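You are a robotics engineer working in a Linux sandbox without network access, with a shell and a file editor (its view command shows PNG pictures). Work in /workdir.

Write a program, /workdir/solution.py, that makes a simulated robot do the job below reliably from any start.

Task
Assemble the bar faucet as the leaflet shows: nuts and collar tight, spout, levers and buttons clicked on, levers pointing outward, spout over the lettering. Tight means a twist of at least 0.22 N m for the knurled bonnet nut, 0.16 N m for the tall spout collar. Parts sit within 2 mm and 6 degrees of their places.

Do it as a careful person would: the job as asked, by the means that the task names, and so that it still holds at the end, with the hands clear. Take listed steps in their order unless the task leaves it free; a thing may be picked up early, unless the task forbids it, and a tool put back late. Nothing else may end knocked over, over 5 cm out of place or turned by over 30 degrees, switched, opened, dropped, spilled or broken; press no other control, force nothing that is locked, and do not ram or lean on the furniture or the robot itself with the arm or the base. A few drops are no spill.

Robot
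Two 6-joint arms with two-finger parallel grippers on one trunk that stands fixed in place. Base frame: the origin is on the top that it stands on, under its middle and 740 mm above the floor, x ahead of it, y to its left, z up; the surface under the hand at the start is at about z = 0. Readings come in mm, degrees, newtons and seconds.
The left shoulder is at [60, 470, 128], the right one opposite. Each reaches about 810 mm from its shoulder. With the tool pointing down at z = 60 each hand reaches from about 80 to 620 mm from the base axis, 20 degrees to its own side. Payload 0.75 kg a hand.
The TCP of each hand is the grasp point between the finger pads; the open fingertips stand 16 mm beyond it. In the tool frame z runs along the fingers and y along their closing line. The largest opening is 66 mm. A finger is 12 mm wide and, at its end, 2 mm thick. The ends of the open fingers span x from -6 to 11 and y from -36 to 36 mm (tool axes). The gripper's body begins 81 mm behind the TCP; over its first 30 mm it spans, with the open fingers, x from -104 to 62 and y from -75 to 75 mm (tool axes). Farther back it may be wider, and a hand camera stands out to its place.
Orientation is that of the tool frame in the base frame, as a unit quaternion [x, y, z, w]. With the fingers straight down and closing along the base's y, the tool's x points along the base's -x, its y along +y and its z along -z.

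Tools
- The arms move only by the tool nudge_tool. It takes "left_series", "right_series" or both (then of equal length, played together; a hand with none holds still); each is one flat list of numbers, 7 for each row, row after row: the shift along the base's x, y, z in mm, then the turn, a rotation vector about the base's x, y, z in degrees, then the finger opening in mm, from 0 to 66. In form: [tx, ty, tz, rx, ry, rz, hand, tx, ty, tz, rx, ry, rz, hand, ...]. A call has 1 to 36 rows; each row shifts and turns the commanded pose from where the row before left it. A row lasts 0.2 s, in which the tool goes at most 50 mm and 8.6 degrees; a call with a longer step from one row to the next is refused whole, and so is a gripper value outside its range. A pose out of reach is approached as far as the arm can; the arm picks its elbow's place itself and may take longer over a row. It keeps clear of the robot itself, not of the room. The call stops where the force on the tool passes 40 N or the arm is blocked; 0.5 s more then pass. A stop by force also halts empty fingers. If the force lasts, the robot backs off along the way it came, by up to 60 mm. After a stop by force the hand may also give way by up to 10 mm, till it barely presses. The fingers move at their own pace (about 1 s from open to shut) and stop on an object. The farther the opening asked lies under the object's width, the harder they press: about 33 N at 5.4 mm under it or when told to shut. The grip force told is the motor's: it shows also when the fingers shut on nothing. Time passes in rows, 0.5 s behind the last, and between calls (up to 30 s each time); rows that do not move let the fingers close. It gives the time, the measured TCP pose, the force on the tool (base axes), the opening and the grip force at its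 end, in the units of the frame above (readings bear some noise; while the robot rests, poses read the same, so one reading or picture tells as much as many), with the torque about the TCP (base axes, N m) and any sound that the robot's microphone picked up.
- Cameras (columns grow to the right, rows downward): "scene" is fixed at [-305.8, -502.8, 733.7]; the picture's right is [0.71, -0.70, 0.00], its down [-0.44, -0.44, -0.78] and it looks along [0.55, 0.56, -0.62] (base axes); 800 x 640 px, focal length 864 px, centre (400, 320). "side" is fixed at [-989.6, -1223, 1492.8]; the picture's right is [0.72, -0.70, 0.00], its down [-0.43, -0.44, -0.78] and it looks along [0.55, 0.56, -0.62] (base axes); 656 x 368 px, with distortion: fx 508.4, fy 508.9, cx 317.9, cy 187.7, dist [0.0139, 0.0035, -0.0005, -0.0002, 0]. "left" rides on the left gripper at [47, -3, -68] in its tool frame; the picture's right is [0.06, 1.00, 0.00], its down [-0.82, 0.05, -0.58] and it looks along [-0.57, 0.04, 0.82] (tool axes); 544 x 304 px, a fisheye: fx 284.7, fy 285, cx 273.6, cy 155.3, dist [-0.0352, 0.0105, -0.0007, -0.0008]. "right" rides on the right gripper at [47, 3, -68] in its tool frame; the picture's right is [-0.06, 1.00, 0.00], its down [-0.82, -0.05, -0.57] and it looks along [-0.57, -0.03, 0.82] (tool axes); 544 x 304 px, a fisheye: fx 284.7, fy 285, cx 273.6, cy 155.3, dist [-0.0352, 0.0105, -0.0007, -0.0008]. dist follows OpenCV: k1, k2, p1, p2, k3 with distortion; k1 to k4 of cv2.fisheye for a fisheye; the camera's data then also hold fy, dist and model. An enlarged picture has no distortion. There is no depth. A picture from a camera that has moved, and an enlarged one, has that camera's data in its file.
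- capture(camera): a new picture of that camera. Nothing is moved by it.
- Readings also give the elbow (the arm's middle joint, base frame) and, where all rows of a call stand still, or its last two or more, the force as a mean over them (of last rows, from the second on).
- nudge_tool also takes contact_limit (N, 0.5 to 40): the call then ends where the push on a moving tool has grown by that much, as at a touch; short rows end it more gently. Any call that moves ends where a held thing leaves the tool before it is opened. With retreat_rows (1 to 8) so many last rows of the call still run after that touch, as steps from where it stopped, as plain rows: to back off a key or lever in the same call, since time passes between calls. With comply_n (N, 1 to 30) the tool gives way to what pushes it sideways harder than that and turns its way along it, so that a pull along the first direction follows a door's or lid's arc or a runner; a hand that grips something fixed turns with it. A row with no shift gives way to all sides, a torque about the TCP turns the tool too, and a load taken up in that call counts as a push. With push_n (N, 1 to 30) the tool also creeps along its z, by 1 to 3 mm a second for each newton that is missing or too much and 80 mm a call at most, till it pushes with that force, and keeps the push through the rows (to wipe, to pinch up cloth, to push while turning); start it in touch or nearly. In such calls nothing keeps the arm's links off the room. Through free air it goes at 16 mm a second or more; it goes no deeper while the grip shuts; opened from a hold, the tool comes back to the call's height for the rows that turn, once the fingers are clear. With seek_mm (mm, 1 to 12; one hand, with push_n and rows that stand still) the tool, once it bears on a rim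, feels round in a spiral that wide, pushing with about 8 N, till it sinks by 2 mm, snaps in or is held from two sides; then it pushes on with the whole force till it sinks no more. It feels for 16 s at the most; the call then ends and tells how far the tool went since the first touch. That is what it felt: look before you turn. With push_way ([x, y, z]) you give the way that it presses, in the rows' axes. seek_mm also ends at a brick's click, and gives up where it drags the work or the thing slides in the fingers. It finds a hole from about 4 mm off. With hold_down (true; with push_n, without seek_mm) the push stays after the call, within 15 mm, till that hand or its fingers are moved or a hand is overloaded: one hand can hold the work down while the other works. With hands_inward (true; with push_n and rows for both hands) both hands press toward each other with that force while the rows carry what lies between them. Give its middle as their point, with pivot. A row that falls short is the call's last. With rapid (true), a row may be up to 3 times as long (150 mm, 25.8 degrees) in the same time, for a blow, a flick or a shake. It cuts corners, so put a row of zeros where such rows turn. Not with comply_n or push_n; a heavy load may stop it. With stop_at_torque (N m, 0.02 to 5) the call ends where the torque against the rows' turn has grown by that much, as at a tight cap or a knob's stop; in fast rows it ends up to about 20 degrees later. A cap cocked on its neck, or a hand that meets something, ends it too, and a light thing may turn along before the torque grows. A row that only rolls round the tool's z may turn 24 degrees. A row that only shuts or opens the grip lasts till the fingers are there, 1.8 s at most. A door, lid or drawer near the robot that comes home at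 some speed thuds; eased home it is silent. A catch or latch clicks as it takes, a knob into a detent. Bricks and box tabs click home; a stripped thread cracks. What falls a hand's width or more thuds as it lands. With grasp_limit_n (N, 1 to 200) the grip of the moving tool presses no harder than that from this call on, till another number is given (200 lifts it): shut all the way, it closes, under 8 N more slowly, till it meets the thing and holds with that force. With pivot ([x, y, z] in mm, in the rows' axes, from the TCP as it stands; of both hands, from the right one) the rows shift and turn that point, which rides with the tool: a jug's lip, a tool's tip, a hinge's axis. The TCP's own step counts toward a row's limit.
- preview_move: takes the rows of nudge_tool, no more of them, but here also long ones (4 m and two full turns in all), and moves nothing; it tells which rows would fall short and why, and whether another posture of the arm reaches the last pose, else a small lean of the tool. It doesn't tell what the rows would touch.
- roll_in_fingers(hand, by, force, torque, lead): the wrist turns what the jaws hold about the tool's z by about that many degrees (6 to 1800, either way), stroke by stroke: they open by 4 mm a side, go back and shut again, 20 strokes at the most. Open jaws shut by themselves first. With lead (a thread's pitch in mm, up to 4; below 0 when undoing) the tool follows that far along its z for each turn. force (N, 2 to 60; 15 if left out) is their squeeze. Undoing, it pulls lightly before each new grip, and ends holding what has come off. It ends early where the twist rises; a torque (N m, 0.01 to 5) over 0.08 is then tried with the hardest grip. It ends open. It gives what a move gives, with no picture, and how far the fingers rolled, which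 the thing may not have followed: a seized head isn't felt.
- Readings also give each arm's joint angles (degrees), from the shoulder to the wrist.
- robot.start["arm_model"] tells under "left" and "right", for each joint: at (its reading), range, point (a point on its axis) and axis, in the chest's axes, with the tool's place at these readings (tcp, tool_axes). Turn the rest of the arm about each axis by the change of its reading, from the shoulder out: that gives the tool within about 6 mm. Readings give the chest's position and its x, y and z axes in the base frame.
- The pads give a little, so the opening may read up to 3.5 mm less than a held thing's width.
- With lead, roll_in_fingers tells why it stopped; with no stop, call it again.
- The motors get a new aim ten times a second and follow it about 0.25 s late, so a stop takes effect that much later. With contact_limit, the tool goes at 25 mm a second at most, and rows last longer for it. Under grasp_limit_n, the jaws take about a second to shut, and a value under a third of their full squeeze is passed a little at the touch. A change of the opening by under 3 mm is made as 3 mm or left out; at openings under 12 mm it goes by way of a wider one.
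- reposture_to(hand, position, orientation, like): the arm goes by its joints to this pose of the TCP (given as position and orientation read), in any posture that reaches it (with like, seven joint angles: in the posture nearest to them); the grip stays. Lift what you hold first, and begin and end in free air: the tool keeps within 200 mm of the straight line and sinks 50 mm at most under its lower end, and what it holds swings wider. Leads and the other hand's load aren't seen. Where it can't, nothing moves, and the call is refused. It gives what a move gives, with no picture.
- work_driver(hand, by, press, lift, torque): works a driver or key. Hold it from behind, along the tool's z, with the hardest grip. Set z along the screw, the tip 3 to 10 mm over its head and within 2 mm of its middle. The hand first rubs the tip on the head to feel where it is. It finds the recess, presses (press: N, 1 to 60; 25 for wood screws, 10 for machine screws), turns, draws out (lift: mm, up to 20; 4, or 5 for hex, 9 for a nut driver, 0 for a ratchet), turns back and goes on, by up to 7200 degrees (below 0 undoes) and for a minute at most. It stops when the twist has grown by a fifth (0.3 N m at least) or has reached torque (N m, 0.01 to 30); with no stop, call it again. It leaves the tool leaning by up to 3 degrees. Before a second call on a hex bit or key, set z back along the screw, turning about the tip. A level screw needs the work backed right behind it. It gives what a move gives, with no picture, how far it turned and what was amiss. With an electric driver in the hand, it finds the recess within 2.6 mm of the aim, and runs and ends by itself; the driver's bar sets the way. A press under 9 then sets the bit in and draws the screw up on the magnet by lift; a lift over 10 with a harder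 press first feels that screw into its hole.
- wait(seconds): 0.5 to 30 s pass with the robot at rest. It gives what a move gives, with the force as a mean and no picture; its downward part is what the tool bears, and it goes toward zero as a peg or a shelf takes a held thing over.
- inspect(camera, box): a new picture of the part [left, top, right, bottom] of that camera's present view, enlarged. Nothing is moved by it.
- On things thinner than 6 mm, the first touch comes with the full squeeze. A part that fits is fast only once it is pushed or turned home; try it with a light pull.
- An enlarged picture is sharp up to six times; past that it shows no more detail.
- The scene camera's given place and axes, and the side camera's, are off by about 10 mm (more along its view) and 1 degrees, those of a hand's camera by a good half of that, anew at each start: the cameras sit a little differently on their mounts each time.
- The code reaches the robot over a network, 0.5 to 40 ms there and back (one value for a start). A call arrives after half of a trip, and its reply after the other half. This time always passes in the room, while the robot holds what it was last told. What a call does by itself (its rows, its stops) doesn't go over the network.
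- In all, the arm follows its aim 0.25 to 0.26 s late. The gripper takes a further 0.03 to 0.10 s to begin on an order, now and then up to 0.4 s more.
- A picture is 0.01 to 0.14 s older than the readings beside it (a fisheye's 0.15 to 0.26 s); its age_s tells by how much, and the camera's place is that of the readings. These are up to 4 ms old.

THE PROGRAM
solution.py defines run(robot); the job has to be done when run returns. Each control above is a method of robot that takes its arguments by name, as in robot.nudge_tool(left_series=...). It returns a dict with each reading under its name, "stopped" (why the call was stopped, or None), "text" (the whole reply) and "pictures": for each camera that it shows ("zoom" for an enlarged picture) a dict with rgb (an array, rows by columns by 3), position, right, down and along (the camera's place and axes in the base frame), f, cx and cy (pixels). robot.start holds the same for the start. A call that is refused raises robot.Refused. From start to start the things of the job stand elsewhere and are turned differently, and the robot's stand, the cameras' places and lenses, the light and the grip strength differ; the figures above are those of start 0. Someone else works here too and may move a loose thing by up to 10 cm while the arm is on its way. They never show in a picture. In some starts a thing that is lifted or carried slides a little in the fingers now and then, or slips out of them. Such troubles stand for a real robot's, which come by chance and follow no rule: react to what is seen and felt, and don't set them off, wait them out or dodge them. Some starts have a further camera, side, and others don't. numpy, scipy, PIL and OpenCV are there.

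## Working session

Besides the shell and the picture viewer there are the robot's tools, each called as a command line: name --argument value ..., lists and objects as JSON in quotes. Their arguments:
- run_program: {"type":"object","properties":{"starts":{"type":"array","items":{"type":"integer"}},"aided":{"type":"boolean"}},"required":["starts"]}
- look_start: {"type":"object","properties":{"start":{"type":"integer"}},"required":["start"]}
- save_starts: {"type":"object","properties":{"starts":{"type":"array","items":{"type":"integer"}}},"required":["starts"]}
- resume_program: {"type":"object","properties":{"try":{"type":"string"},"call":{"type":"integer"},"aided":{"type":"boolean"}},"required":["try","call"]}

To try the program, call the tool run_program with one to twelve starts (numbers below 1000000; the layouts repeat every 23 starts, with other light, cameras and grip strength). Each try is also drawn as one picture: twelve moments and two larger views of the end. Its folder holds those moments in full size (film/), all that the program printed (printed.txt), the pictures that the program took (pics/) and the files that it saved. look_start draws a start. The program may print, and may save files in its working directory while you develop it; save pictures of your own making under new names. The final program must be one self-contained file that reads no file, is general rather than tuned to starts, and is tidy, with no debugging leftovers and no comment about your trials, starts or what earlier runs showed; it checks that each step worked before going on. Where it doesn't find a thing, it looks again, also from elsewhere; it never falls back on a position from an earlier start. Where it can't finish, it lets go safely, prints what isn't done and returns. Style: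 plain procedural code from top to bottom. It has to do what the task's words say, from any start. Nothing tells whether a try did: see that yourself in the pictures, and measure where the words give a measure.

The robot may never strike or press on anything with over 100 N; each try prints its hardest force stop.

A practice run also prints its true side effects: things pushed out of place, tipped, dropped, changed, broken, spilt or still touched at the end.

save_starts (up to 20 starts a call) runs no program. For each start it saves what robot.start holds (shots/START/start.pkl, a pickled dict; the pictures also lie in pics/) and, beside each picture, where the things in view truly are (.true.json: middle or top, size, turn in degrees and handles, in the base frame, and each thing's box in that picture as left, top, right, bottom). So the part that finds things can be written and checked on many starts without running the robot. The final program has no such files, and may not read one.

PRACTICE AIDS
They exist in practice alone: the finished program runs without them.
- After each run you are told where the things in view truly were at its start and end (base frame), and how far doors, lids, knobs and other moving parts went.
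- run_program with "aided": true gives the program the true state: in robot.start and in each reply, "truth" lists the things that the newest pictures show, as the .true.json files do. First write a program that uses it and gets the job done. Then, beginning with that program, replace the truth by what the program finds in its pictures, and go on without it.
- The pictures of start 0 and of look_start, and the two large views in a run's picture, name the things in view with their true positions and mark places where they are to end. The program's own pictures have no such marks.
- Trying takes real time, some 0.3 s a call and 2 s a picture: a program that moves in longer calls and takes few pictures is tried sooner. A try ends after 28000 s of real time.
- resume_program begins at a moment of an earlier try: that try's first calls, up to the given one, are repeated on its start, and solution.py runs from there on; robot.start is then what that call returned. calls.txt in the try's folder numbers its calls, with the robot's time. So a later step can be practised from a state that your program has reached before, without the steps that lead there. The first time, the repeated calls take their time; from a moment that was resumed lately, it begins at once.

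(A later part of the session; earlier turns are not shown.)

```bash
cd /workdir && cat src/30_vision.py src/40_models.py
```

```text
# ---------------------------------------------------------------- pictures

CELL = 2.0
CELLS = np.stack(np.mgrid[-40:660:CELL, -620:620:CELL], -1)
# Cross-sections of a finger in tool axes: z, least and greatest x, inner and outer y beyond half the opening.
FINGER = np.array([[15, -1.6, 8.6, -0.1, 1.2], [-25, -16.4, 16.4, 4, 19.5], [-36, -21, 25, 5, 21], [-62, -33, 25, 5, 21]])


def make_view(arm, picture):
    rgb = picture["rgb"]
    view = Record(arm=arm, rgb=rgb, size=np.array(rgb.shape[1::-1]), distances=None,
                  focal=np.array([picture["f"], picture.get("fy", picture["f"])]),
                  centre=np.array([picture["cx"], picture["cy"]]) - 0.5,
                  fisheye=picture["dist"] if picture.get("model") == "fisheye" else None,
                  image=np.log(cv2.GaussianBlur(rgb.astype(np.float32), (0, 0), 0.9) + 30),
                  joints=solve(arm, pose(arm.shift) @ camera_pose(picture) @ inverse(arm.given_mount), arm.joints))
    view.tool = forward(arm, view.joints + arm.offsets)[0]
    view.pose = view.tool @ arm.mount
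    view.mask = finger_mask(view, arm.width)
    return view


def look(arm, place=None, radius=None):
    """A picture from the hand's camera: all of it, or enlarged around a place."""
    robot = arm.job.robot
    if place is None:
        return make_view(arm, robot.capture(camera=arm.side)["pictures"][arm.side])
    point = apply(inverse(tool_pose(arm) @ arm.mount), place)
    half = np.clip(arm.lens.focal[0] * radius / np.linalg.norm(point), 45, arm.lens.size[1] / 2 - 1)
    middle = np.clip(to_pixels(arm.lens, point), half, arm.lens.size - half)
    box = [int(value) for value in (*(middle - half), *(middle + half))]
    return make_view(arm, robot.inspect(camera=arm.side, box=box)["pictures"]["zoom"])


def to_pixels(view, points):
    """Pixels of points given in the camera's axes."""
    if view.fisheye is None:
        return points[..., :2] / np.maximum(points[..., 2:], 1e-3) * view.focal + view.centre
    sideways = np.maximum(np.hypot(points[..., :1], points[..., 1:2]), 1e-6)
    angle = np.arctan2(sideways, points[..., 2:])
    bent = angle * np.polyval([*view.fisheye[::-1], 1], angle * angle)
    return points[..., :2] / sideways * bent * view.focal + view.centre


def project(view, points):
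    return to_pixels(view, apply(inverse(view.pose), points))


def sample(image, pixels):
    pixels = np.atleast_2d(pixels).astype(np.float32)
    grid = pixels if pixels.ndim == 3 else pixels[None]
    values = cv2.remap(image, grid, None, cv2.INTER_LINEAR, borderMode=cv2.BORDER_REPLICATE)
    return values if pixels.ndim == 3 else values[0]


def in_sight(view, pixels):
    inside = (pixels > 3).all(-1) & (pixels < view.size - 4).all(-1)
    return inside & (sample(view.mask, pixels) == 0)


def finger_mask(view, width):
    """Which pixels the fingers cover."""
    mask = np.zeros(view.size[::-1], np.uint8)
    sections = np.vstack([np.linspace(first, second, 4) for first, second in zip(FINGER, FINGER[1:])])
    for side in (-1, 1):
        rims = [[(x, side * (width / 2 + y), z) for x in np.linspace(low, high, 4) for y in (inner, outer)]
                for z, low, high, inner, outer in sections]
        for first, second in zip(rims, rims[1:]):
            cover(mask, project(view, apply(view.tool, first + second)))
    return cv2.dilate(mask, np.ones((int(view.focal[0] / 55) | 1,) * 2, np.uint8))


def cover(mask, pixels):
    return cv2.fillConvexPoly(mask, cv2.convexHull(np.clip(pixels, -2e4, 2e4).astype(np.int32)), 255)


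def top_view(view, height):
    """The picture laid out on the cells of a level plane, and which of them it shows."""
    pixels = project(view, np.insert(CELLS, 2, height, 2))
    return sample(view.image, pixels), in_sight(view, pixels)


def best_rectangle(feature, half, margin, yaws):
    """The level pose of the rectangle whose cells stand out most against a margin around them."""
    steps = np.arange(-(np.hypot(*half) + margin) // CELL, (np.hypot(*half) + margin) // CELL + 2) * CELL
    offsets = np.stack(np.meshgrid(steps, steps, indexing="ij"), -1)
    best = (-np.inf, None)
    for yaw in yaws:
        beyond = (abs(offsets @ about("z", yaw)[:2, :2]) - half).max(2)
        inside, around = (beyond < 0) & (beyond > -2 * margin), (beyond >= 0) & (beyond < margin)
        response = cv2.filter2D(np.float32(feature), -1, np.float32(inside / inside.sum() - around / around.sum()))
        if response.max() > best[0]:
            best = response.max(), pose((*CELLS.reshape(-1, 2)[response.argmax()], 0), about("z", yaw))
    return best[1]


# ---------------------------------------------------------------- fitting edge models to pictures

def ring(radius, z, y=0.0, count=28, x=0.0, arc=(0, 360), y_radius=None):
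    """Edge points, each with its direction, around a level circle or oval."""
    angle = np.radians(arc[0] + (np.arange(count) + 0.5) / count * (arc[1] - arc[0]))
    cos, sin, zero, wide = np.cos(angle), np.sin(angle), np.zeros(count), y_radius or radius
    return np.c_[x + radius * cos, y + wide * sin, z + zero, unit(np.c_[-radius * sin, wide * cos, zero])]


def line(start, end, count):
    start, end = np.asarray(start, float), np.asarray(end, float)
    shares = (np.arange(count)[:, None] + 0.5) / count
    return np.c_[start + shares * (end - start), np.tile(unit(end - start), (count, 1))]


def rod(start, end, radius, outlined=True):
    """A solid cylinder: it hides edges, and its outline is an edge itself."""
    start, end = np.asarray(start, float), np.asarray(end, float)
    return Record(start=start, end=end, radius=radius, outlined=outlined)


def post(radius, low, high, y=0.0, outlined=True):
    return rod((0, y, low), (0, y, high), radius, outlined)


def make_model(edges, rods=()):
    return Record(edges=np.vstack(edges), rods=list(rods))


def placed(model, frame):
    edges = np.c_[apply(frame, model.edges[:, :3]), model.edges[:, 3:] @ frame[:3, :3].T]
    return make_model([edges], [rod(apply(frame, r.start), apply(frame, r.end), r.radius, r.outlined) for r in model.rods])


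def surface(model, frame):
    """Points all over a model's edges and rods."""
    points = [model.edges[:, :3]]
    for solid in model.rods:
        span = solid.end - solid.start
        rim = ring(solid.radius, 0, count=int(6 + solid.radius))[:, :2] @ np.linalg.svd(span[None])[2][1:]
        points += [centre + rim for centre in np.linspace(solid.start, solid.end, int(np.linalg.norm(span) / 6) + 2)]
    return apply(frame, np.vstack(points))


def hidden(points, eye, rods):
    result = np.zeros(len(points), bool)
    for solid in rods:
        length = np.linalg.norm(solid.end - solid.start)
        axis, offset, sight = (solid.end - solid.start) / length, points - solid.start, eye - points
        level, climb = offset @ axis, sight @ axis + 1e-6
        offset, sight = offset - level[:, None] * axis, sight - climb[:, None] * axis
        first, second = (0.2 - level) / climb, (length - 0.2 - level) / climb
        enter, leave = np.maximum(np.minimum(first, second), 0), np.minimum(np.maximum(first, second), 1)
        nearest = np.clip(-(offset * sight).sum(1) / ((sight * sight).sum(1) + 1e-9), enter, leave)
        result |= (leave > enter) & (((offset + nearest[:, None] * sight) ** 2).sum(1) < (solid.radius - 0.15) ** 2)
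    return result


def visible_edges(view, model, frame):
    """The model's edges and outlines that face the camera, in the base frame."""
    eye = apply(inverse(frame), view.pose[:3, 3])
    edges = [model.edges]
    for solid in model.rods:
        span, toward = solid.end - solid.start, eye - solid.start
        across = toward - unit(span) * (toward @ unit(span))
        distance = np.linalg.norm(across)
        count = int(np.linalg.norm(span) / 2.5 * distance / np.linalg.norm(toward))
        if solid.outlined and count and distance > 1.3 * solid.radius:
            cos = solid.radius / distance
            sideways = np.cross(unit(span), across) * np.sqrt(1 - cos * cos)
            for rim in (cos * (cos * across + sideways), cos * (cos * across - sideways)):
                edges.append(line(solid.start + rim, solid.end + rim, count))
    edges = np.vstack(edges)
    return placed(make_model([edges[~hidden(edges[:, :3], eye, model.rods)]]), frame).edges


def edges_in_picture(view, model, frame):
    """Visible edge points, their pixels and normals, and how far a twist of the model moves them along these."""
    edges = visible_edges(view, model, frame)
    edges = edges[in_sight(view, project(view, edges[:, :3]))]
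    points = edges[:, :3]
    pixels = project(view, points)
    slopes = np.stack([(project(view, points + 0.01 * axis) - pixels) * 100 for axis in np.eye(3)], 1)
    normals = unit(np.einsum("nji,nj->ni", slopes, edges[:, 3:])[:, ::-1] * [1, -1])
    slopes = np.einsum("nji,ni->nj", slopes, normals)
    return points, pixels, normals, np.c_[slopes, np.cross(points - frame[:3, 3], slopes)]


def edge_distances(view):
    """For eight directions, each pixel's distance from an edge of that direction."""
    if view.distances is None:
        slopes = [cv2.Sobel(view.image, -1, order, 1 - order, scale=500) for order in (1, 0)]
        strongest = (slopes[0] ** 2 + slopes[1] ** 2).argmax(2)[..., None]
        across, down = (np.take_along_axis(slope, strongest, 2)[..., 0] for slope in slopes)
        edges = (cv2.Canny(across.astype(np.int16), down.astype(np.int16), 60, 110, L2gradient=True) > 0) & (view.mask == 0)
        direction = np.arctan2(down, across) * 8 / np.pi
        view.distances = np.stack([
            cv2.distanceTransform(np.uint8(~edges | (abs((direction - index + 4) % 8 - 4) >= 1)), cv2.DIST_L2, 3)
            for index in range(8)]).clip(0, 500)
    return view.distances


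def closeness(view, pixels, normals, slack):
    """Mean nearness of edge points to picture edges of their direction, from 0 to 1."""
    direction = np.round(np.arctan2(normals[:, 1], normals[:, 0]) * 8 / np.pi).astype(int) % 8
    cells = np.clip(pixels + 0.5, 0, view.size - 1).astype(int)
    return (1 / (1 + (edge_distances(view)[direction, cells[..., 1], cells[..., 0]] / slack) ** 2)).mean(-1)


def scatter(covariance, count):
    return RANDOM.standard_normal((count, 6)) @ np.linalg.cholesky(covariance).T


def search(view, model, guess, covariance, keep=3):
    """The likeliest poses of a model near a guess, found by trying many and shaking the best."""
    points, _, normals, slopes = edges_in_picture(view, model, guess)
    if len(points) < 12:
        return []
    some = RANDOM.permutation(len(points))[:120]
    camera = inverse(view.pose)
    points, normals = np.float32(points[some] - guess[:3, 3]), normals[some]
    prior, metric = np.linalg.inv(covariance), slopes.T @ slopes / len(slopes)

    def merit(twists, slack):
        rotations = np.float32(camera[:3, :3] @ Rotation.from_rotvec(twists[:, 3:]).as_matrix())
        moved = points @ rotations.transpose(0, 2, 1) + np.float32(apply(camera, guess[:3, 3] + twists[:, :3]))[:, None]
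        return 100 * closeness(view, to_pixels(view, moved), normals, slack) - 0.5 * ((twists @ prior) * twists).sum(1)

    doubt = np.sqrt(np.trace(metric @ covariance))
    twists = np.vstack([np.zeros(6), scatter(1.5 * covariance, int(np.clip(30 * doubt ** 1.5, 200, 6000)))])
    slack = float(np.clip(doubt / 4, 1.5, 7))
    twists = twists[np.argsort(-merit(twists, slack))[:16]]
    for slack in np.geomspace(slack, 1.3, int(5 + slack)):
        trials = twists[:, None] + scatter(np.linalg.inv(3 * prior + 5 * metric / slack ** 2), 16 * 24).reshape(16, 24, 6)
        trials[:, 0] = twists
        merits = merit(trials.reshape(-1, 6), slack).reshape(16, 24)
        twists = trials[np.arange(16), merits.argmax(1)]
    best = []
    for twist in twists[np.argsort(-merits.max(1))]:
        if len(best) < keep and all((twist - other) @ metric @ (twist - other) > 4 for other in best):
            best.append(twist)
    return [twisted(guess, twist) for twist in best]


def edge_peaks(view, pixels, normals, reach):
    """The three strongest picture edges along each normal: their offsets and weights."""
    steps = np.arange(-reach - 2, reach + 3)
    track = pixels[:, None] + steps[:, None] * normals[:, None]
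    before, middle, after = (sample(view.image, track + shift * normals[:, None, ::-1] * [1, -1]) for shift in (-1.3, 0, 1.3))
    profile = (before + middle + after) / 3
    slope = np.linalg.norm(profile[:, 2:] - profile[:, :-2], axis=2) / 2
    crosswise = np.linalg.norm(after - before, axis=2)[:, 2:-2] / 2.6
    left, peak, right = slope[:, :-2], slope[:, 1:-1], slope[:, 2:]
    strength = np.maximum(peak - crosswise - 0.007, 0) * ((peak > left) & (peak >= right))
    offsets = steps[2:-2] + 0.5 * (left - right) / np.minimum(left - 2 * peak + right, -1e-6)
    order = np.argsort(-strength, 1)[:, :3]
    strength, offsets = np.take_along_axis(strength, order, 1), np.take_along_axis(offsets, order, 1)
    return np.where(strength > 0, offsets, 1e3), strength / (strength + 0.025)


def refine(views, model, frame, guess, covariance):
    """Pull a model onto the edges of one or more pictures. The score is the share of its edges that were found."""
    prior = np.linalg.inv(covariance)
    for reach, slacks in ((7, (5, 3.5, 2.5, 1.8)), (3, (1.8, 1.5, 1.5))):
        found = []
        for view in views:
            _, pixels, normals, slopes = edges_in_picture(view, model, frame)
            if len(pixels):
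                found.append((slopes, *edge_peaks(view, pixels, normals, reach)))
        if sum(len(item[0]) for item in found) < 12:
            return None
        slopes, offsets, weights = (np.vstack(item) for item in zip(*found))
        strayed, twist = twist_between(guess, frame), np.zeros(6)
        for slack in slacks:
            gaps = offsets - (slopes @ twist)[:, None]
            pulls = weights / (1 + (gaps / slack) ** 2) ** 2
            score = pulls.max(1).mean()
            pulls = pulls ** 2 / (pulls.sum(1, keepdims=True) + 1e-9) * 2 / slack ** 2
            information = (slopes.T * pulls.sum(1)) @ slopes
            twist += np.linalg.solve(information + prior, (pulls * gaps).sum(1) @ slopes - prior @ (twist + strayed))
        frame = twisted(frame, twist)
    strayed += twist
    return Record(pose=frame, score=score, count=len(slopes), information=information,
                  merit=100 * score - 0.5 * strayed @ prior @ strayed)


def fit(views, model, guess, covariance, tries=1, good=0.75):
    """The best pose of a model near a guess, or None; the search starts anew from elsewhere till it is good."""
    best = None
    for twist in np.vstack([np.zeros(6), scatter(1.5 * covariance, tries - 1)]):
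        fits = [refine(views, model, frame, guess, covariance) for frame in search(views[-1], model, twisted(guess, twist), covariance)]
        best = max(filter(None, [best, *fits]), key=lambda found: found.merit, default=None)
        if best and best.score > good:
            break
    return best


def evidence(view, model, frame):
    """How clearly a picture shows a model's edges, their weakest direction most; those that fall on each other count once."""
    _, pixels, normals, slopes = edges_in_picture(view, model, frame)
    if len(pixels) < 12:
        return 0.0
    offsets, weights = edge_peaks(view, pixels, normals, 3)
    hits = (weights / (1 + (offsets / 1.5) ** 2) ** 2).max(1)
    near = 1.5 * np.linalg.norm(slopes[:, :3], axis=1).max()
    shares = 1 / np.exp(-((pixels[:, None] - pixels) ** 2).sum(2) / near ** 2).sum(1)
    shown = np.linalg.solve((normals.T * shares) @ normals + 0.1 * np.eye(2), (normals.T * shares * hits) @ normals)
    return (np.sort(np.linalg.eigvals(shown).real) @ [0.7, 0.3] - 0.2) * shares.sum() ** 0.5

# ---------------------------------------------------------------- the faucet's parts

PORT_SPACING = 50.8
PORT_TOP = 72.0
BLOCK_TOP = -36.2
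BLOCK_HALF = np.array([60.2, 110.5])
LETTERING = -43.15


def block_edges():
    """The tap body's block and lettering; origin on top of the middle port, x away from the lettering, y toward HOT."""
    x, z, (depth, length) = LETTERING, BLOCK_TOP, BLOCK_HALF
    edges = [line((side * depth, -105, z - 1.6), (side * depth, 105, z - 1.6), 24) for side in (-1, 1)]
    edges += [line((-55, side * length, z - 1.6), (55, side * length, z - 1.6), 14) for side in (-1, 1)]
    edges += [line((x - 7, y, z), (x + (7 if y > 50 else 4), y, z), 4) for y in (73.1, 70.0, 63.2, 60.1, 35.8, 32.6)]
    edges += [line((x - 4, y, z), (x + 4, y, z), 4) for y in (-53.7, -56.5, -65.7, -68.5)]
    edges += [line((x + 7.6, 28.3, z), (x + 7.6, 40.3, z), 4), line((x - 6.8, -55, z), (x - 6.8, -63, z), 4)]
    edges += [ring(7.9, z, 49.6, 16, x, y_radius=7.8), ring(5.4, z, 49.6, 12, x, y_radius=4.6),
              ring(7.0, z, -44.75, 16, x, y_radius=6.9), ring(4.7, z, -44.75, 12, x, y_radius=4.0),
              ring(7.0, z, -30.5, 10, x, (-10, 190), 6.9)]
    return edges


def port_model():
    rims = [ring(radius, z, count=20) for radius, z in ((9.45, -1.55), (10.5, 0), (12.6, 0), (13.55, -1.55))]
    return make_model(rims, [post(13.55, BLOCK_TOP, -1.3)])


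def joined(models):
    return make_model([model.edges for model in models], [solid for model in models for solid in model.rods])


BARE_BODY = joined([make_model(block_edges())] + [placed(port_model(), pose((0, y * PORT_SPACING, 0))) for y in (-1, 0, 1)])
```

```bash
cd /workdir && cat src/45_parts.py src/50_calibrate.py src/60_plan.py
```

```text
def turned_model(rings, posts, rods=()):
    """A round part about z, from its rings (radius, z) and its solid lengths (radius, low, high)."""
    return make_model([ring(radius, z, count=int(12 + 1.3 * radius)) for radius, z in rings],
                      [post(*length) for length in posts] + list(rods))


def cover_model():
    edges = [ring(14.1, 8, y * PORT_SPACING) for y in (-1, 0, 1)]
    for radius, z in ((25, 8), (25, -8)):
        edges += [ring(radius, z, 55 * side, 20, arc=(0, 180 * side)) for side in (-1, 1)]
        edges += [line((radius * side, -55, z), (radius * side, 55, z), 24) for side in (-1, 1)]
    return make_model(edges, [post(24.5, -8, 7.9, y, False) for y in np.linspace(-55, 55, 12)])


def spout_model():
    """Origin on the stem's axis under the flange; the outlet lies toward -x."""
    arch = [(42.5 * (np.cos(angle) - 1), 0, 87.5 + 42.5 * np.sin(angle)) for angle in np.linspace(0, np.pi, 11)]
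    tube = [(0, 0, 5), *arch, (-85, 0, 80)]
    return make_model([ring(10.8, 0), ring(10.8, 2.1), ring(7.5, 4.8), ring(8.7, 80.7, x=-85), ring(8.7, 66.7, x=-85)],
                      [rod(start, end, 6.8) for start, end in zip(tube, tube[1:])]
                      + [rod((-85, 0, 66.7), (-85, 0, 80.7), 8.7), post(10.8, 0, 2.1), post(7.5, -44, 0)])


MODELS = {
    "cover": cover_model(),
    "seal": turned_model([(3, 5.3), (8.05, 5.3), (9, 4.3), (9, -4.3)], [(9, -4.3, 4.3), (8, 4, 5.3, 0, False)]),
    "cartridge": turned_model([(2.8, 23), (4, 21.3), (6, 5.5), (6, -7), (12.5, -7), (12.5, -9), (9, -22)],
                              [(4, 7, 21.3), (6, -7, 5.5), (12.5, -9, -7), (9, -22, -9)]),
    "nut": turned_model([(7, 16), (16.95, 16), (17.6, 3.5), (17.5, -15.5)], [(17.5, -15.5, 3.5), (17, 3.5, 16, 0, False)]),
    "collar": turned_model([(8.5, 22), (14.7, 22), (17.4, 19.1), (17.4, -1), (17.4, -4.2), (17.3, -22), (15.1, -22)],
                           [(17.4, -22, 19.1), (14.7, 19, 22, 0, False)]),
    "lever": turned_model([(8.1, 12.8), (9.25, 14), (13.5, 14), (14, 3), (14, -13.5)], [(14, -13.5, 13.3)],
                          [rod((13, 0, -4), (30, 0, -1.2), 4.7), rod((30, 0, -1.2), (62.4, 0, 7), 4.4)]),
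    "button": turned_model([(8, 4.7), (8, -4.7)], [(8, -4.7, 4.7)]),
    "spout": spout_model(),
}

SKINS = {name: surface(model, pose()) for name, model in MODELS.items()}
ANY_WAY = range(0, 360, 15)


def kind(half, width, hold, reach, slant, **particulars):
    """How a part is found and handled.

    half: half its height; width and hold: its width and the height where it is pinched; reach: how far it reaches out from
    its middle; slant: the most that the fingers may slant against its axis while it is mounted. yaws, pitches and shifts
    span its grips. rests and leans are the angles at which it may lie, anchors its striking spots, and paint the points
    that show one of its tints.
    """
    usual = dict(squeeze=200, yaws=ANY_WAY, pitches=(0, 15, -15, 30, -30, 45, -45), shifts=(0,), pinch=np.array([3.3, 0, 12]),
                 middle=(0, 0, 0), rests=(0, 90, 180), leans=(12, 25), anchors=[(0, 0, 0)], tints=(), paint=ring(5, 0)[:, :3])
    return Record(half=half, width=width, hold=hold, reach=reach, slant=slant, **{**usual, **particulars})


KINDS = {
    "cover": kind(8, 50, -1, 80, 30, yaws=(90, 270), pitches=(0, 15, -15, 25, -25), shifts=(0, 25, -25), rests=(0,), leans=(),
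                  anchors=[(0, 0, 8), (0, 28, 8), (0, 56, 8)]),
    "seal": kind(5.25, 18, 3.3, 10, 15, squeeze=12, rests=(0, 90), leans=(20, 38, 55), tints=("black",)),
    "cartridge": kind(23, 12, -0.5, 24, 30, rests=(0, 75, 105), tints=("brass",), paint=line((0, 0, 0), (0, 0, 20), 20)[:, :3]),
    "nut": kind(16, 35, 2, 22, 30, paint=ring(5, 16)[:, :3]),
    "collar": kind(22, 35, 10, 26, 45, pitches=(0, 35, -35, 45, -45, 55, -55), rests=(90, 0, 180)),
    "lever": kind(14, 28, 0, 42, 15, yaws=(-40, -20, 0, 20, 40, 140, 160, 180, 200, 220), middle=(22, 0, 0), rests=(0, 90, 180, 270),
                  leans=(20,), tints=("red", "blue"), paint=ring(4, 9)[:, :3]),
    "button": kind(5.5, 16, 3.5, 10, 15, squeeze=20, rests=(0, 90), leans=(20, 38, 55), tints=("red", "blue")),
    "spout": kind(44, 14, 18, 80, 60, yaws=(45, 60, 75, 90, 105, 255, 270, 285, 300, 315), pitches=(48, 54), middle=(-42, 0, 65)),
}


def make_part(kind_name, frame, colour=None, merit=4.0):
    """A part with its pose, how surely it was seen, where it was picked up and how it lies in the hand."""
    return Record(kind=kind_name, colour=colour, pose=frame, merit=merit, home=frame, in_hand=None, fitted=False)


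def middle_of(part):
    return apply(part.pose, KINDS[part.kind].middle)


def make_spot(kind_name, port, entry, release, height, colour=None, yaws=ANY_WAY, rim=-np.inf):
    """A place on the tap body, with the part's height over the ports where it starts to go on, is let go, and ends,
    and the height of a rim that stops the fingertips."""
    return Record(kind=kind_name, y=port * PORT_SPACING, entry=entry, release=release, height=height, colour=colour, yaws=yaws, rim=rim,
                  name=f"the {colour + ' ' if colour else ''}{kind_name} at the {('middle', 'hot', 'cold')[port]} port",
                  seat=None, on=False, fast=kind_name in ("cover", "seal", "cartridge"), done=False, turned=0, snaps=0)


def leaflet_steps():
    sides = ((1, "red"), (-1, "blue"))
    return ([make_spot("cover", 0, 8, -28, -28, yaws=(0, 180))]
            + [make_spot("seal", port, 5.25, 1.5, -21, rim=0) for port in (1, 0, -1)]
            + [make_spot("cartridge", port, 23, 8, 8) for port, _ in sides]
            + [make_spot("nut", port, 47, 2.5, -2) for port, _ in sides]
            + [make_spot("collar", 0, 22, 8.9, 4.4)]
            + [make_spot("lever", port, 45, 30.5, 29, colour, (90 * port,)) for port, colour in sides]
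            + [make_spot("button", port, 48.5, 45.5, 44, colour, rim=43) for port, colour in sides]
            + [make_spot("spout", 0, 70.4, 28, 27.4, yaws=(0,))])

# ---------------------------------------------------------------- calibrating each arm on its fingers and on the tap body

SIGHT = np.array([-0.33, 0.0, 0.94])
# Six joint offsets, the twist of the camera's mount, and the body's x, y and yaw.
CALIBRATION_DOUBT = np.r_[np.radians([0.6, 0.8, 0.8, 2.5, 2.5, 2.5]), 6, 6, 6, np.radians([0.7] * 3), 40, 40, 0.3]
# Yaw, lean and distance of the pictures taken for it.
CALIBRATION_VIEWS = [(0, 0, 250), (40, 0, 180), (85, 0, 200), (60, 20, 360), (20, 25, 180), (-30, 10, 240), (-80, 0, 190),
                     (-20, 0, 150)]


def tool_rotation(arm, place, yaw, lean=0.0):
    """Fingers down, turned by the yaw and pointing away from the arm's base by the lean."""
    outward = unit((place - arm.pivots[0]) * [1, 1, 0])
    return turn(np.cross(outward, UP) * lean * DEGREE) @ about("z", yaw) @ DOWN


def vantage(arm, place, distance, yaw, lean=0.0):
    """A tool pose from which the camera sees the place clear of the fingers, or None."""
    for more in range(0, 50, 5):
        rotation = tool_rotation(arm, place, yaw, lean + more)
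        goal = pose(place - rotation @ (arm.mount[:3, 3] + distance * SIGHT), rotation)
        if joints_for(arm, goal) is not None:
            return goal
    return None


def body_at(x, y, yaw):
    return pose((x, y, PORT_TOP), turn(UP * yaw))


def finger_model(width):
    edges = []
    for side in (-1, 1):
        corners = np.array([[15.3, 16.9, -19.8], [8.6, 1.1, 14.7], [8.6, -0.1, 14.7], [-1.6, -0.1, 14.7], [-14.4, 3.5, -19.8]])
        corners = (corners + [0, width / 2, 0]) * [1, side, 1]
        edges += [line(corners[0], corners[1], 16), line(corners[2], corners[3], 10), line(corners[3], corners[4], 16)]
    return make_model(edges)


def calibration_gap(arm, state, sighting):
    """The twist from where a picture shows the fingers or the body to where the calibration has them."""
    tool = forward(arm, sighting.joints + state[:6])[0]
    seen = tool @ twisted(arm.given_mount, state[6:12]) @ sighting.relative
    return twist_between(seen, tool if sighting.fingers else body_at(*state[12:]))


def calibration_slopes(arm, state, sighting):
    gap = calibration_gap(arm, state, sighting)
    steps = CALIBRATION_DOUBT * 1e-3
    return gap, np.transpose([calibration_gap(arm, state + step, sighting) - gap for step in np.diag(steps)]) / steps


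def adjust(arm, calibration):
    """Fit the arm's offsets, the camera's mount and the body's place to all sightings so far."""
    state = calibration.state
    for _ in range(3):
        information = np.diag(CALIBRATION_DOUBT ** -2.0)
        pull = -information @ np.r_[state[:12], np.zeros(3)]
        for sighting in calibration.sightings:
            gap, slopes = calibration_slopes(arm, state, sighting)
            sighting.misfit = gap @ sighting.weight @ gap
            weight = sighting.weight / (1 + sighting.misfit / 20 * (sighting.passes > 1))
            information += slopes.T @ weight @ slopes
            pull -= slopes.T @ weight @ gap
            sighting.passes += 1
        state = state + np.linalg.solve(information, pull)
    calibration.state, calibration.doubt = state, np.linalg.inv(information)
    calibration.body = body_at(*state[12:])
    arm.offsets, arm.mount = state[:6].copy(), twisted(arm.given_mount, state[6:12])


def add_sighting(arm, calibration, view, model, guess, fingers=False):
    """Fit a model where the calibration expects it and, if it is there, learn from it."""
    sighting = Record(joints=view.joints, relative=inverse(view.pose) @ guess, fingers=fingers, passes=0)
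    slopes = calibration_slopes(arm, calibration.state, sighting)[1]
    floor = spread(0.25, 0.25, 0.08, 0.08)
    found = fit([view], model, guess, 1.5 * slopes @ calibration.doubt @ slopes.T + 9 * floor, *((30, 0.8) if fingers else (5, 0.6)))
    if found is None or found.score < 0.4 or found.count < 60:
        return False
    sighting.relative = inverse(view.pose) @ found.pose
    sighting.weight = np.linalg.inv(np.linalg.inv(found.information + 1e-6 * np.eye(6)) + floor)
    calibration.sightings.append(sighting)
    adjust(arm, calibration)
    return True


def sight_fingers(arm, calibration):
    view = look(arm, tool_pose(arm)[:3, 3], 60)
    view.mask[:] = 0
    return add_sighting(arm, calibration, view, finger_model(arm.width), view.tool, fingers=True)


def spot_body(view):
    """The x, y and yaw at which a picture shows a row of three brass ports."""
    image, seen = top_view(view, PORT_TOP - 12)
    seen &= np.linalg.norm(CELLS - view.pose[:2, 3], axis=2) < 1.2 * view.pose[2, 3]
    warmth = (image[..., 0] + image[..., 1]) / 2 - image[..., 2]
    frame = best_rectangle(np.clip(warmth - np.median(warmth[seen]), 0, 0.7) * seen, (14, 64), 14, range(-45, 46, 3))
    return (*frame[:2, 3], np.arctan2(frame[1, 0], frame[0, 0]))


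def calibrate(arm):
    """Find the arm's joint offsets and its camera's mount from pictures; gives the tap body's x, y and yaw."""
    for first_yaw in (0, 30, -30, 60):
        arm.offsets, arm.mount = np.zeros(6), arm.given_mount
        calibration = Record(state=np.zeros(15), doubt=np.diag(CALIBRATION_DOUBT ** 2), sightings=[])
        move(arm, vantage(arm, np.array([290.0, 0, 50]), 290, -arm.outward * first_yaw))
        spot = sight_fingers(arm, calibration) and spot_body(look(arm))
        if not spot:
            continue
        calibration.state[12:] = spot
        calibration.doubt[12:, 12:] = np.diag([5, 5, 3 * DEGREE]) ** 2
        body = body_at(*spot)
        if not add_sighting(arm, calibration, look(arm, apply(body, (0, 0, -20)), 140), BARE_BODY, body):
            continue
        for index, (yaw, lean, distance) in enumerate(CALIBRATION_VIEWS):
            body = calibration.body
            move(arm, vantage(arm, apply(body, (-15, 25 * arm.outward, -20)), distance, -arm.outward * yaw, lean))
            add_sighting(arm, calibration, look(arm, apply(body, (-10, 0, -20)), 110), BARE_BODY, body)
            if index % 3 == 0:
                sight_fingers(arm, calibration)
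        good = [sighting.fingers for sighting in calibration.sightings if sighting.misfit < 25]
        if good.count(True) >= 2 and good.count(False) >= 6:
            return calibration.state[12:]
    need(False, "the tap body was not found")


def rebase(arm, seen, agreed):
    """Turn and shift the arm's model so that it has the tap body where both arms agree it is."""
    arm.offsets[0] += (agreed[2] - seen[2]) * arm.axes[0, 2]
    base = arm.pivots[0]
    arm.shift = body_at(*agreed)[:3, 3] - base - turn(UP * (agreed[2] - seen[2])) @ (body_at(*seen)[:3, 3] - base)
    arm.pivots, arm.home = arm.pivots + arm.shift, pose(arm.shift) @ arm.home

# ---------------------------------------------------------------- keeping clear of things

SIDE_LIMIT = 585.0
# Balls that hold the gripper's body and the wrist, in tool axes: x, y, z, radius.
HAND_BALLS = np.array([(-10, y, -92, 26) for y in np.linspace(-56, 56, 7)]
                      + [(51, 0, -76, 18), (30, 0, -95, 20), (-50, 0, -110, 26), (-78, 0, -112, 28), (-100, 0, -116, 28),
                         (0, 0, -130, 40), (0, 0, -165, 40), (0, 0, -200, 42)])


def hand_balls(opening, held=None):
    """Balls that hold the fingers, the hand and its load, in tool axes."""
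    sections = np.vstack([np.linspace(first, second, count, endpoint=False)
                          for first, second, count in zip(FINGER, FINGER[1:], (7, 2, 3))])
    fingers = [(x, side * (opening / 2 + y), z, 0) for z, low, high, inner, outer in sections
               for x in np.linspace(low, high, 3) for y in (inner, outer) for side in (-1, 1)]
    load = surface(MODELS[held.kind], held.in_hand)[::4] if held else np.zeros((0, 3))
    return np.vstack([fingers, HAND_BALLS, np.c_[load, np.zeros(len(load))]])


def arm_balls(arm, joints, hand):
    """The hand's balls and those of the arm's links, in the base frame."""
    tool, jacobian, pivots = forward(arm, joints)
    upper = pivots[ELBOW] - pivots[SHOULDER]
    corner = pivots[SHOULDER] + 0.98 * turn(jacobian[3:, SHOULDER] * -11.3 * DEGREE) @ upper
    links = np.vstack([np.linspace(pivots[ELBOW], pivots[4], 8), np.linspace(corner, corner - upper / 2, 4)])
    return np.vstack([np.c_[apply(tool, hand[:, :3]), hand[:, 3]], np.c_[links, np.full(len(links), 30)]])


def floor_at(job, points, body=True):
    """Height of the table, or of the board or block on it, under each point."""
    height = np.zeros(len(points))
    for slab in job.slabs + [Record(pose=raised(job.body, BLOCK_TOP), half=BLOCK_HALF)] * body:
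        inside = (abs(apply(inverse(slab.pose), points)[:, :2]) < slab.half).all(1)
        height = np.maximum(height, inside * slab.pose[2, 3])
    return height


def obstacles(job, but=None, port=None):
    """Points on everything but one part, or but the stack on the port at this y."""
    points = job.fixtures + [apply(job.body, np.vstack(block_edges())[:, :3])]
    points += [surface(MODELS[part.kind], part.pose) for part in job.loose if part is not but]
    if port is None:
        points.append(surface(BARE_BODY, job.body))
    points += [surface(MODELS[spot.kind], job.body @ spot.seat) for spot in job.steps
               if spot.on and (port is None or spot.y != port and spot.kind != "cover")]
    return cKDTree(np.vstack(points))


def clearance(job, tree, balls):
    """The least room between the balls and the things, and their least height over the floor."""
    room = tree.query(balls[:, :3], distance_upper_bound=100)[0] - balls[:, 3]
    room = np.minimum(room, SIDE_LIMIT - abs(balls[:, 1]) - balls[:, 3])
    return min(room.min(), 50), (balls[:, 2] - balls[:, 3] - floor_at(job, balls[:, :3])).min()


def room_at(arm, tree, goal, hand):
    """The clearance of the arm at a tool pose; negative where it cannot go."""
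    joints = joints_for(arm, goal)
    return (-100, -100) if joints is None else clearance(arm.job, tree, arm_balls(arm, joints, hand))


def lifted(arm, joints, height):
    """Joint angles that hold the tool at this height over where it is, leaning outward if need be."""
    tool = forward(arm, joints)[0]
    outward = unit((tool[:3, 3] - arm.pivots[0]) * [1, 1, 0])
    for lean in range(0, 60, 6):
        rotation = turn(np.cross(outward, UP) * lean * DEGREE) @ tool[:3, :3]
        result = joints_for(arm, pose((*tool[:2, 3], max(height, tool[2, 3])), rotation))
        if result is not None:
            return result
    return joints


def rise(arm, height):
    start = arm.joints + arm.offsets
    return follow(arm, straight_path(arm, start, lifted(arm, start, tool_pose(arm)[2, 3] + height), 15))


def travel(arm, goal):
    """Go to a tool pose, rising over whatever is in the way."""
    start, end = arm.joints + arm.offsets, joints_for(arm, goal)
    need(end is not None, f"the {arm.side} arm cannot reach there")
    tree, hand = obstacles(arm.job), hand_balls(max(arm.width, arm.opening), arm.held)

    def room(joints):
        return min(clearance(arm.job, tree, arm_balls(arm, joints, hand)))

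    enough, choices = min(25, room(start) - 2, room(end) - 2), []
    for height in (0, 130, 170, 210, 250, 290):
        stops = [start, lifted(arm, start, height), lifted(arm, end, height), end]
        legs = [straight_path(arm, first, second) if abs(first - second).max() > 0.01 else []
                for first, second in zip(stops, stops[1:])]
        spare = min([room(joints) - enough for joints in legs[0] + legs[2]] + [room(joints) - 22 for joints in legs[1]] + [0])
        choices.append((spare, -height, sum(legs, []) or [end]))
        if spare >= 0:
            break
    follow(arm, max(choices, key=lambda choice: choice[:2])[2])
    need(np.linalg.norm(miss(arm, goal, np.zeros(3))) < 22, f"the {arm.side} arm was held up on its way")


def viewpoint(arm, place, distance, yaw=None):
    """A vantage with room around it, as near as can be to the given yaw or else to the hand's present one."""
    tree, hand = obstacles(arm.job), hand_balls(max(arm.width, arm.opening), arm.held)
    yaw, choices = heading(arm) if yaw is None else yaw, []
    for farther, lean in ((0, 0), (0, -20), (40, 0), (40, -20), (90, 0), (150, 0)):
        for change in sorted(range(-180, 180, 30), key=abs):
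            goal = vantage(arm, place, distance + farther, yaw + change, lean)
            room = -100 if goal is None else min(room_at(arm, tree, goal, hand))
            if room > 22:
                return goal
            choices.append((room, len(choices), goal))
    need(max(choices)[0] > 8, f"the {arm.side} arm has no room to look there")
    return max(choices)[2]


def park(arm):
    if np.linalg.norm(tool_pose(arm)[:3, 3] - parking(arm)[:3, 3]) > 40:
        travel(arm, parking(arm))


def parking(arm):
    return pose((260, 260 * arm.outward, 260), DOWN)


def make_way_for(arm):
    park(next(other for other in arm.job.arms if other is not arm))
```

```bash
cd /workdir && cat src/65_survey.py
```

```text
# ---------------------------------------------------------------- surveying the table

BOARD_TOP = 10.0
BOARD_HALF = np.array([125.0, 110.0])
LEAFLET_HALF = np.array([20.0, 210.0])
LEAFLET_LEAN = 0.47
# The block that holds the spout: its place on the board, its half width and its top.
HOLDER = np.array([85.0, 70.0])
HOLDER_HALF = np.array([22.0, 22.0])
HOLDER_TOP = 54.0
BASE_PLATE_HALF = np.array([111.0, 46.0])
# Radius, first and last bearing of a sweep, and the hand's yaw against the bearing.
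SWEEPS = [(360, 10, -80, -90), (400, -2, -90, 90), (320, 4, -86, -60)]
# The merit above which a reading of a part is not doubted.
SURE = 2.2
POST = make_model([ring(55, 60)], [post(55, 0, 120)])
ARM_BASE = make_model([ring(75, 90)], [post(75, 20, 90)])


def sweep_poses(arm, variant):
    """Tool poses along an arc around the arm's base from which its camera sees all that the arm can reach."""
    radius, first, last, yaw = SWEEPS[variant % len(SWEEPS)]
    return [pose((*(arm.pivots[0] + radius * about("z", bearing)[:, 0])[:2], 255), about("z", bearing + yaw * arm.outward) @ DOWN)
            for bearing in np.linspace(first, last, 8) * arm.outward]


def mosaic(views, height):
    """The pictures laid out on one level plane, as colours relative to the table's."""
    total, weights = 0, 1e-3
    for view in views:
        image, seen = top_view(view, height)
        weight = (seen * np.exp(-((CELLS - view.pose[:2, 3]) ** 2).sum(2) / 170 ** 2))[..., None]
        total, weights = total + weight * (image - view.arm.table), weights + weight
    return total / weights


def rectangle(half, step=6.0):
    corners = np.c_[half * [[1, 1], [-1, 1], [-1, -1], [1, -1], [1, 1]], np.zeros(5)]
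    return np.vstack([line(first, second, int(np.linalg.norm(second - first) / step)) for first, second in zip(corners, corners[1:])])


def table_colour(views):
    colours = []
    for view in views:
        image, seen = top_view(view, 0)
        colours.append(image[seen & (np.linalg.norm(CELLS - view.pose[:2, 3], axis=2) < 220)])
    colours = np.vstack(colours)
    return np.median(colours[colours[:, 1] < np.percentile(colours[:, 1], 60)], 0)


def map_furnishings(job, views):
    """Find the leaflet and the two boards; gives the boards."""
    image = mosaic(views, 0)
    foot = best_rectangle(np.clip(image[..., 2] - image[..., 0], 0, 0.3) * (image[..., 2] > 0.2), LEAFLET_HALF, 14, range(-30, 31))
    job.leaflet = foot @ pose((-LEAFLET_HALF[0], 0, 0))
    lightness = np.clip(mosaic(views, BOARD_TOP)[..., 1], 0, 0.35) * on_open_table(job, np.insert(CELLS, 2, 0, 2))
    boards = []
    for side in (1, -1):
        guess = best_rectangle(lightness * (side * (CELLS[..., 1] - job.body[1, 3]) > 100), BOARD_HALF, 12, range(-90, 90, 2))
        guess = raised(guess, BOARD_TOP)
        found = refine(views, make_model([rectangle(BOARD_HALF)]), guess, guess, spread(2, 0.01, 0.01, 1))
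        if found and found.score > 0.25:
            boards.append(Record(pose=found.pose, half=BOARD_HALF))
    face = [(LEAFLET_LEAN * z, y, z) for y in range(-214, 215, 8) for z in range(0, 275, 8)]
    feet = [pose(arm.pivots[0] * [1, 1, 0]) for arm in job.arms]
    job.fixtures = [apply(job.leaflet, face), surface(POST, pose())] + [surface(ARM_BASE, frame) for frame in feet]
    job.slabs = boards + [Record(pose=raised(frame, 20) @ pose(rotation=about("z", yaw)), half=BASE_PLATE_HALF)
                          for frame in feet for yaw in range(0, 180, 45)]
    return boards


def on_open_table(job, places):
    """Which places are clear of the leaflet, the post, the arms' bases and the table's ends."""
    depth, side = np.moveaxis(apply(inverse(job.leaflet), places)[..., :2], -1, 0)
    result = ((depth < -3) | (abs(side) > 215)) & (np.hypot(places[..., 0], places[..., 1]) > 65)
    result &= abs(places[..., 1]) < SIDE_LIMIT - 35
    for arm in job.arms:
        result &= np.linalg.norm(places[..., :2] - arm.pivots[0][:2], axis=-1) > 100
    return result


def find_spout(job, views, boards):
    """Look for the spout in its holder, which stands near a corner of one of the boards."""
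    for yaw in (0, 40, -40, 80, -80, 120, -120, 180):
        fits = []
        for board, corner in product(boards, product((1, -1), repeat=2)):
            holder = board.pose @ pose((*HOLDER * corner, HOLDER_TOP - BOARD_TOP))
            guess = pose(holder[:3, 3], about("z", yaw))
            near = sorted(views, key=lambda view: len(edges_in_picture(view, MODELS["spout"], guess)[0]))[-3:]
            found = fit(near, MODELS["spout"], guess, spread(2.5, 1, 3, 12))
            if found and found.count > 100:
                fits.append((found.score, found.pose, holder))
        score, frame, holder = max(fits, key=lambda found: found[0], default=(0, None, None))
        if score > 0.25:
            job.slabs.append(Record(pose=holder, half=HOLDER_HALF))
            job.loose.append(make_part("spout", frame, merit=np.inf))
            return


def busy_places(job, view):
    """Places where a picture shows edges in all directions that nothing known accounts for, busiest first."""
    known = apply(inverse(view.pose), obstacles(job).data)
    known = known[known[:, 2] > 30]
    mask = cv2.dilate(view.mask, np.ones((5, 5)))
    for pixel, distance in zip(to_pixels(view, known), np.linalg.norm(known, axis=1)):
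        cv2.circle(mask, (int(pixel[0]), int(pixel[1])), int(5 * view.focal[0] / distance), 255, -1)
    image, seen = top_view(Record(**{**vars(view), "mask": mask}), 18)
    seen = cv2.erode(np.uint8(seen & (np.linalg.norm(CELLS - view.pose[:2, 3], axis=2) < 0.8 * view.pose[2, 3])), np.ones((3, 3)))
    across, down = (cv2.Sobel(image, -1, order, 1 - order) * seen[..., None] for order in (1, 0))
    strength = np.sqrt((across ** 2 + down ** 2).sum(2))
    weight = np.clip(strength - 0.35, 0, 0.8) / (strength ** 2 + 1e-6)
    first, second, mixed = (cv2.GaussianBlur((one * other).sum(2) * weight, (0, 0), 4)
                            for one, other in ((across, across), (down, down), (across, down)))
    busy = (first + second) / 2 - np.hypot((first - second) / 2, mixed)
    peaks = (busy == cv2.dilate(busy, np.ones((15, 15)))) & (busy > 0.1)
    places = np.insert(CELLS[peaks][np.argsort(-busy[peaks])], 2, 18, 1)
    return places[on_open_table(job, places)]


def tint_shares(view, points):
    """The shares of some points that a picture shows as black, brass, red and blue."""
    red, green, blue = (sample(view.image, project(view, points)) - view.arm.table).T
    redder, bluer = red - green, blue - green
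    return {"black": np.mean((green < -0.3) & (bluer - redder > 0.2)), "brass": np.mean(bluer < -0.3),
            "red": np.mean((redder > 0) & (redder + bluer > 0.2)), "blue": np.mean(bluer - redder > 0.85)}


def downhill(job, place, reach):
    """The way in which the floor steps down around a place; zero where it is level."""
    ways = ring(1, 0, count=24)[:, :3]
    heights = floor_at(job, place + ways * reach)
    return unit((heights.mean() - heights) @ ways)


def settled(job, kind_name, frame, eye):
    """The pose, moved along the line of sight until the part rests on the floor."""
    for _ in range(2):
        points = apply(frame, SKINS[kind_name])
        sight = frame[:3, 3] - eye
        frame = pose(sight / sight[2] * (floor_at(job, points) - points[:, 2]).max()) @ frame
    return frame


def resting_ways(job, kind_name, place):
    """The rotations in which a part may have come to rest: on one of its faces, or leaning on a step."""
    spec = KINDS[kind_name]
    slope = np.cross(UP, downhill(job, place, spec.reach + 6))
    leans = [(0, roll) for roll in spec.rests] + [(lean, spec.rests[0]) for lean in spec.leans if slope.any()]
    return [turn(slope * lean * DEGREE) @ about("z", yaw) @ about("x", roll) for lean, roll in leans
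            for yaw in (range(0, 360, 15) if roll % 180 or spec.yaws is not ANY_WAY else [0])]


def slide_into_place(view, kind_name, frame, reach):
    """Slide a part's outline over the picture; gives how well it matches at best, and the pose for that."""
    points, pixels, normals, slopes = edges_in_picture(view, MODELS[kind_name], frame)
    if len(points) < 25:
        return -np.inf, frame
    some = np.linspace(0, len(points) - 1, 50).astype(int)
    scale = project(view, frame[:3, 3] + np.eye(3)[:2]) - project(view, frame[:3, 3])
    shifts = np.mgrid[-reach:reach:1.3, -reach:reach:1.3].reshape(2, -1).T
    nearness = closeness(view, np.float32(pixels[some]) + np.float32(shifts @ scale)[:, None], normals[some], abs(scale).max())
    return (nearness.max() - 0.3) * len(points) ** 0.5, pose((*shifts[nearness.argmax()], 0)) @ frame


def on_level_ground(job, part):
    return not downhill(job, middle_of(part), KINDS[part.kind].reach + 4).any()


def reading(view, kind_name, guess, covariance):
    """The part of this kind that a picture shows near a guess, if its edges and its colour bear that out."""
    spec, found = KINDS[kind_name], fit([view], MODELS[kind_name], guess, covariance)
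    if found is None:
        return None
    shares = tint_shares(view, apply(found.pose, spec.paint))
    tint = max(spec.tints or ("brass", "red", "blue"), key=shares.get)
    if (shares[tint] > 0.4) != bool(spec.tints):
        return None
    toppled = abs(angle_between(found.pose[:3, 2], UP) - spec.rests[0]) > 60 and 180 in spec.rests
    merit = evidence(view, MODELS[kind_name], found.pose) - 0.5 * toppled
    return make_part(kind_name, found.pose, tint if len(spec.tints) > 1 else None, merit)


def readings_as(job, view, place, kind_name):
    """The likeliest ways in which a picture shows a part of one kind at a place."""
    spec, eye = KINDS[kind_name], view.pose[:3, 3]
    around = tint_shares(view, place + np.insert(np.mgrid[-24:25:2, -24:25:2].reshape(2, -1).T, 2, 0, 1))
    if spec.tints and max(around[tint] for tint in spec.tints) < 0.012:
        return []
    guesses = [slide_into_place(view, kind_name, settled(job, kind_name, pose(place, rotation) @ pose(-np.array(anchor)), eye), 17)
               for rotation in resting_ways(job, kind_name, place) for anchor in spec.anchors]
    readings = []
    for merit, guess in sorted(guesses, key=lambda guess: -guess[0])[:3]:
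        part = make_part(kind_name, settled(job, kind_name, guess, eye))
        if merit > 0.5:
            doubt = spread(1.5, 1, 1 if abs(guess[2, 2]) > 0.99 else 3, 5) if on_level_ground(job, part) else spread(2, 4, 7, 5)
            readings.append(reading(view, kind_name, part.pose, doubt))
    return readings


def identify(job, view, place, readings=()):
    """The part that a picture shows at a place, or None."""
    readings = [*readings, *(found for name in KINDS if name != "spout" for found in readings_as(job, view, place, name))]
    best = max(filter(None, readings), key=lambda found: found.merit, default=None)
    return best if best and best.merit > 1.7 else None


def forget(job, part):
    job.loose = [other for other in job.loose if other is not part]


def lose(job, part, complaint):
    """Strike off a part that is not where it was thought to be, so that it is looked for around there."""
    forget(job, part)
    job.lost_at = middle_of(part)
    need(False, complaint)


def note(job, part):
    """Add a part to the loose ones, unless a surer reading already fills its place."""
    skin = cKDTree(apply(part.pose, SKINS[part.kind]))
    rivals = [other for other in job.loose if np.percentile(skin.query(apply(other.pose, SKINS[other.kind]))[0], 25) < 4]
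    if all(other.merit < part.merit for other in rivals):
        for other in rivals:
            forget(job, other)
        job.loose.append(part)


def scan(arm):
    """Look more closely at whatever in the camera's view is not yet known, and note the parts among it."""
    job, view, tried = arm.job, look(arm), []
    for _ in range(12):
        places = [place for place in busy_places(job, view) if all(np.linalg.norm(place - other) > 16 for other in tried)]
        if not places:
            break
        tried.append(places[0])
        part = identify(job, look(arm, places[0], 60), places[0])
        if part:
            note(job, part)


def survey(job):
    """Go over the whole table twice: for the boards, the leaflet and the spout, and then for the other parts."""
    views = []
    for arm in job.arms:
        make_way_for(arm)
        arm.opening = WIDE_OPEN
        for goal in sweep_poses(arm, job.surveys):
            travel(arm, goal)
            views.append(look(arm))
        arm.table = table_colour([view for view in views if view.arm is arm])
    job.loose = []
    find_spout(job, views, map_furnishings(job, views))
    for arm in job.arms[::-1]:
        make_way_for(arm)
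        for goal in sweep_poses(arm, job.surveys)[::-1]:
            travel(arm, goal)
            scan(arm)
    job.surveys += 1


def candidates(job, spot):
    """The loose parts that would do for a spot, the surest and nearest first."""
    side = apply(job.body, (0, 4 * spot.y, 0))
    return sorted((part for part in job.loose if (part.kind, part.colour) == (spot.kind, spot.colour)),
                  key=lambda part: (part.merit < SURE, np.linalg.norm(middle_of(part) - side)))


def wanted(job, like):
    """How many parts of this kind and colour are still to be mounted."""
    return sum((spot.kind, spot.colour) == (like.kind, like.colour) and not spot.on for spot in job.steps)


def weed(job):
    """Drop the doubtful readings of parts that the kit does not hold that many of."""
    for part in sorted(job.loose, key=lambda part: part.merit):
        if part.merit < SURE + 0.3 and len(candidates(job, part)) > wanted(job, part):
            forget(job, part)


def find(job, spot):
    """The parts for a spot; a missing one is looked for around where it was lost, then all over the table."""
    for yaw in (0, 120, -120, 60, -60):
        if job.lost_at is not None and sum(part.merit > SURE for part in candidates(job, spot)) < wanted(job, spot):
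            arm = nearest_arm(job, job.lost_at)
            make_way_for(arm)
            arm.opening = WIDE_OPEN
            travel(arm, viewpoint(arm, job.lost_at * [1, 1, 0], 290, yaw))
            scan(arm)
    job.lost_at = None
    if not candidates(job, spot):
        survey(job)
    weed(job)
    need(candidates(job, spot), f"no {spot.kind} is to be seen")
    return candidates(job, spot)
```

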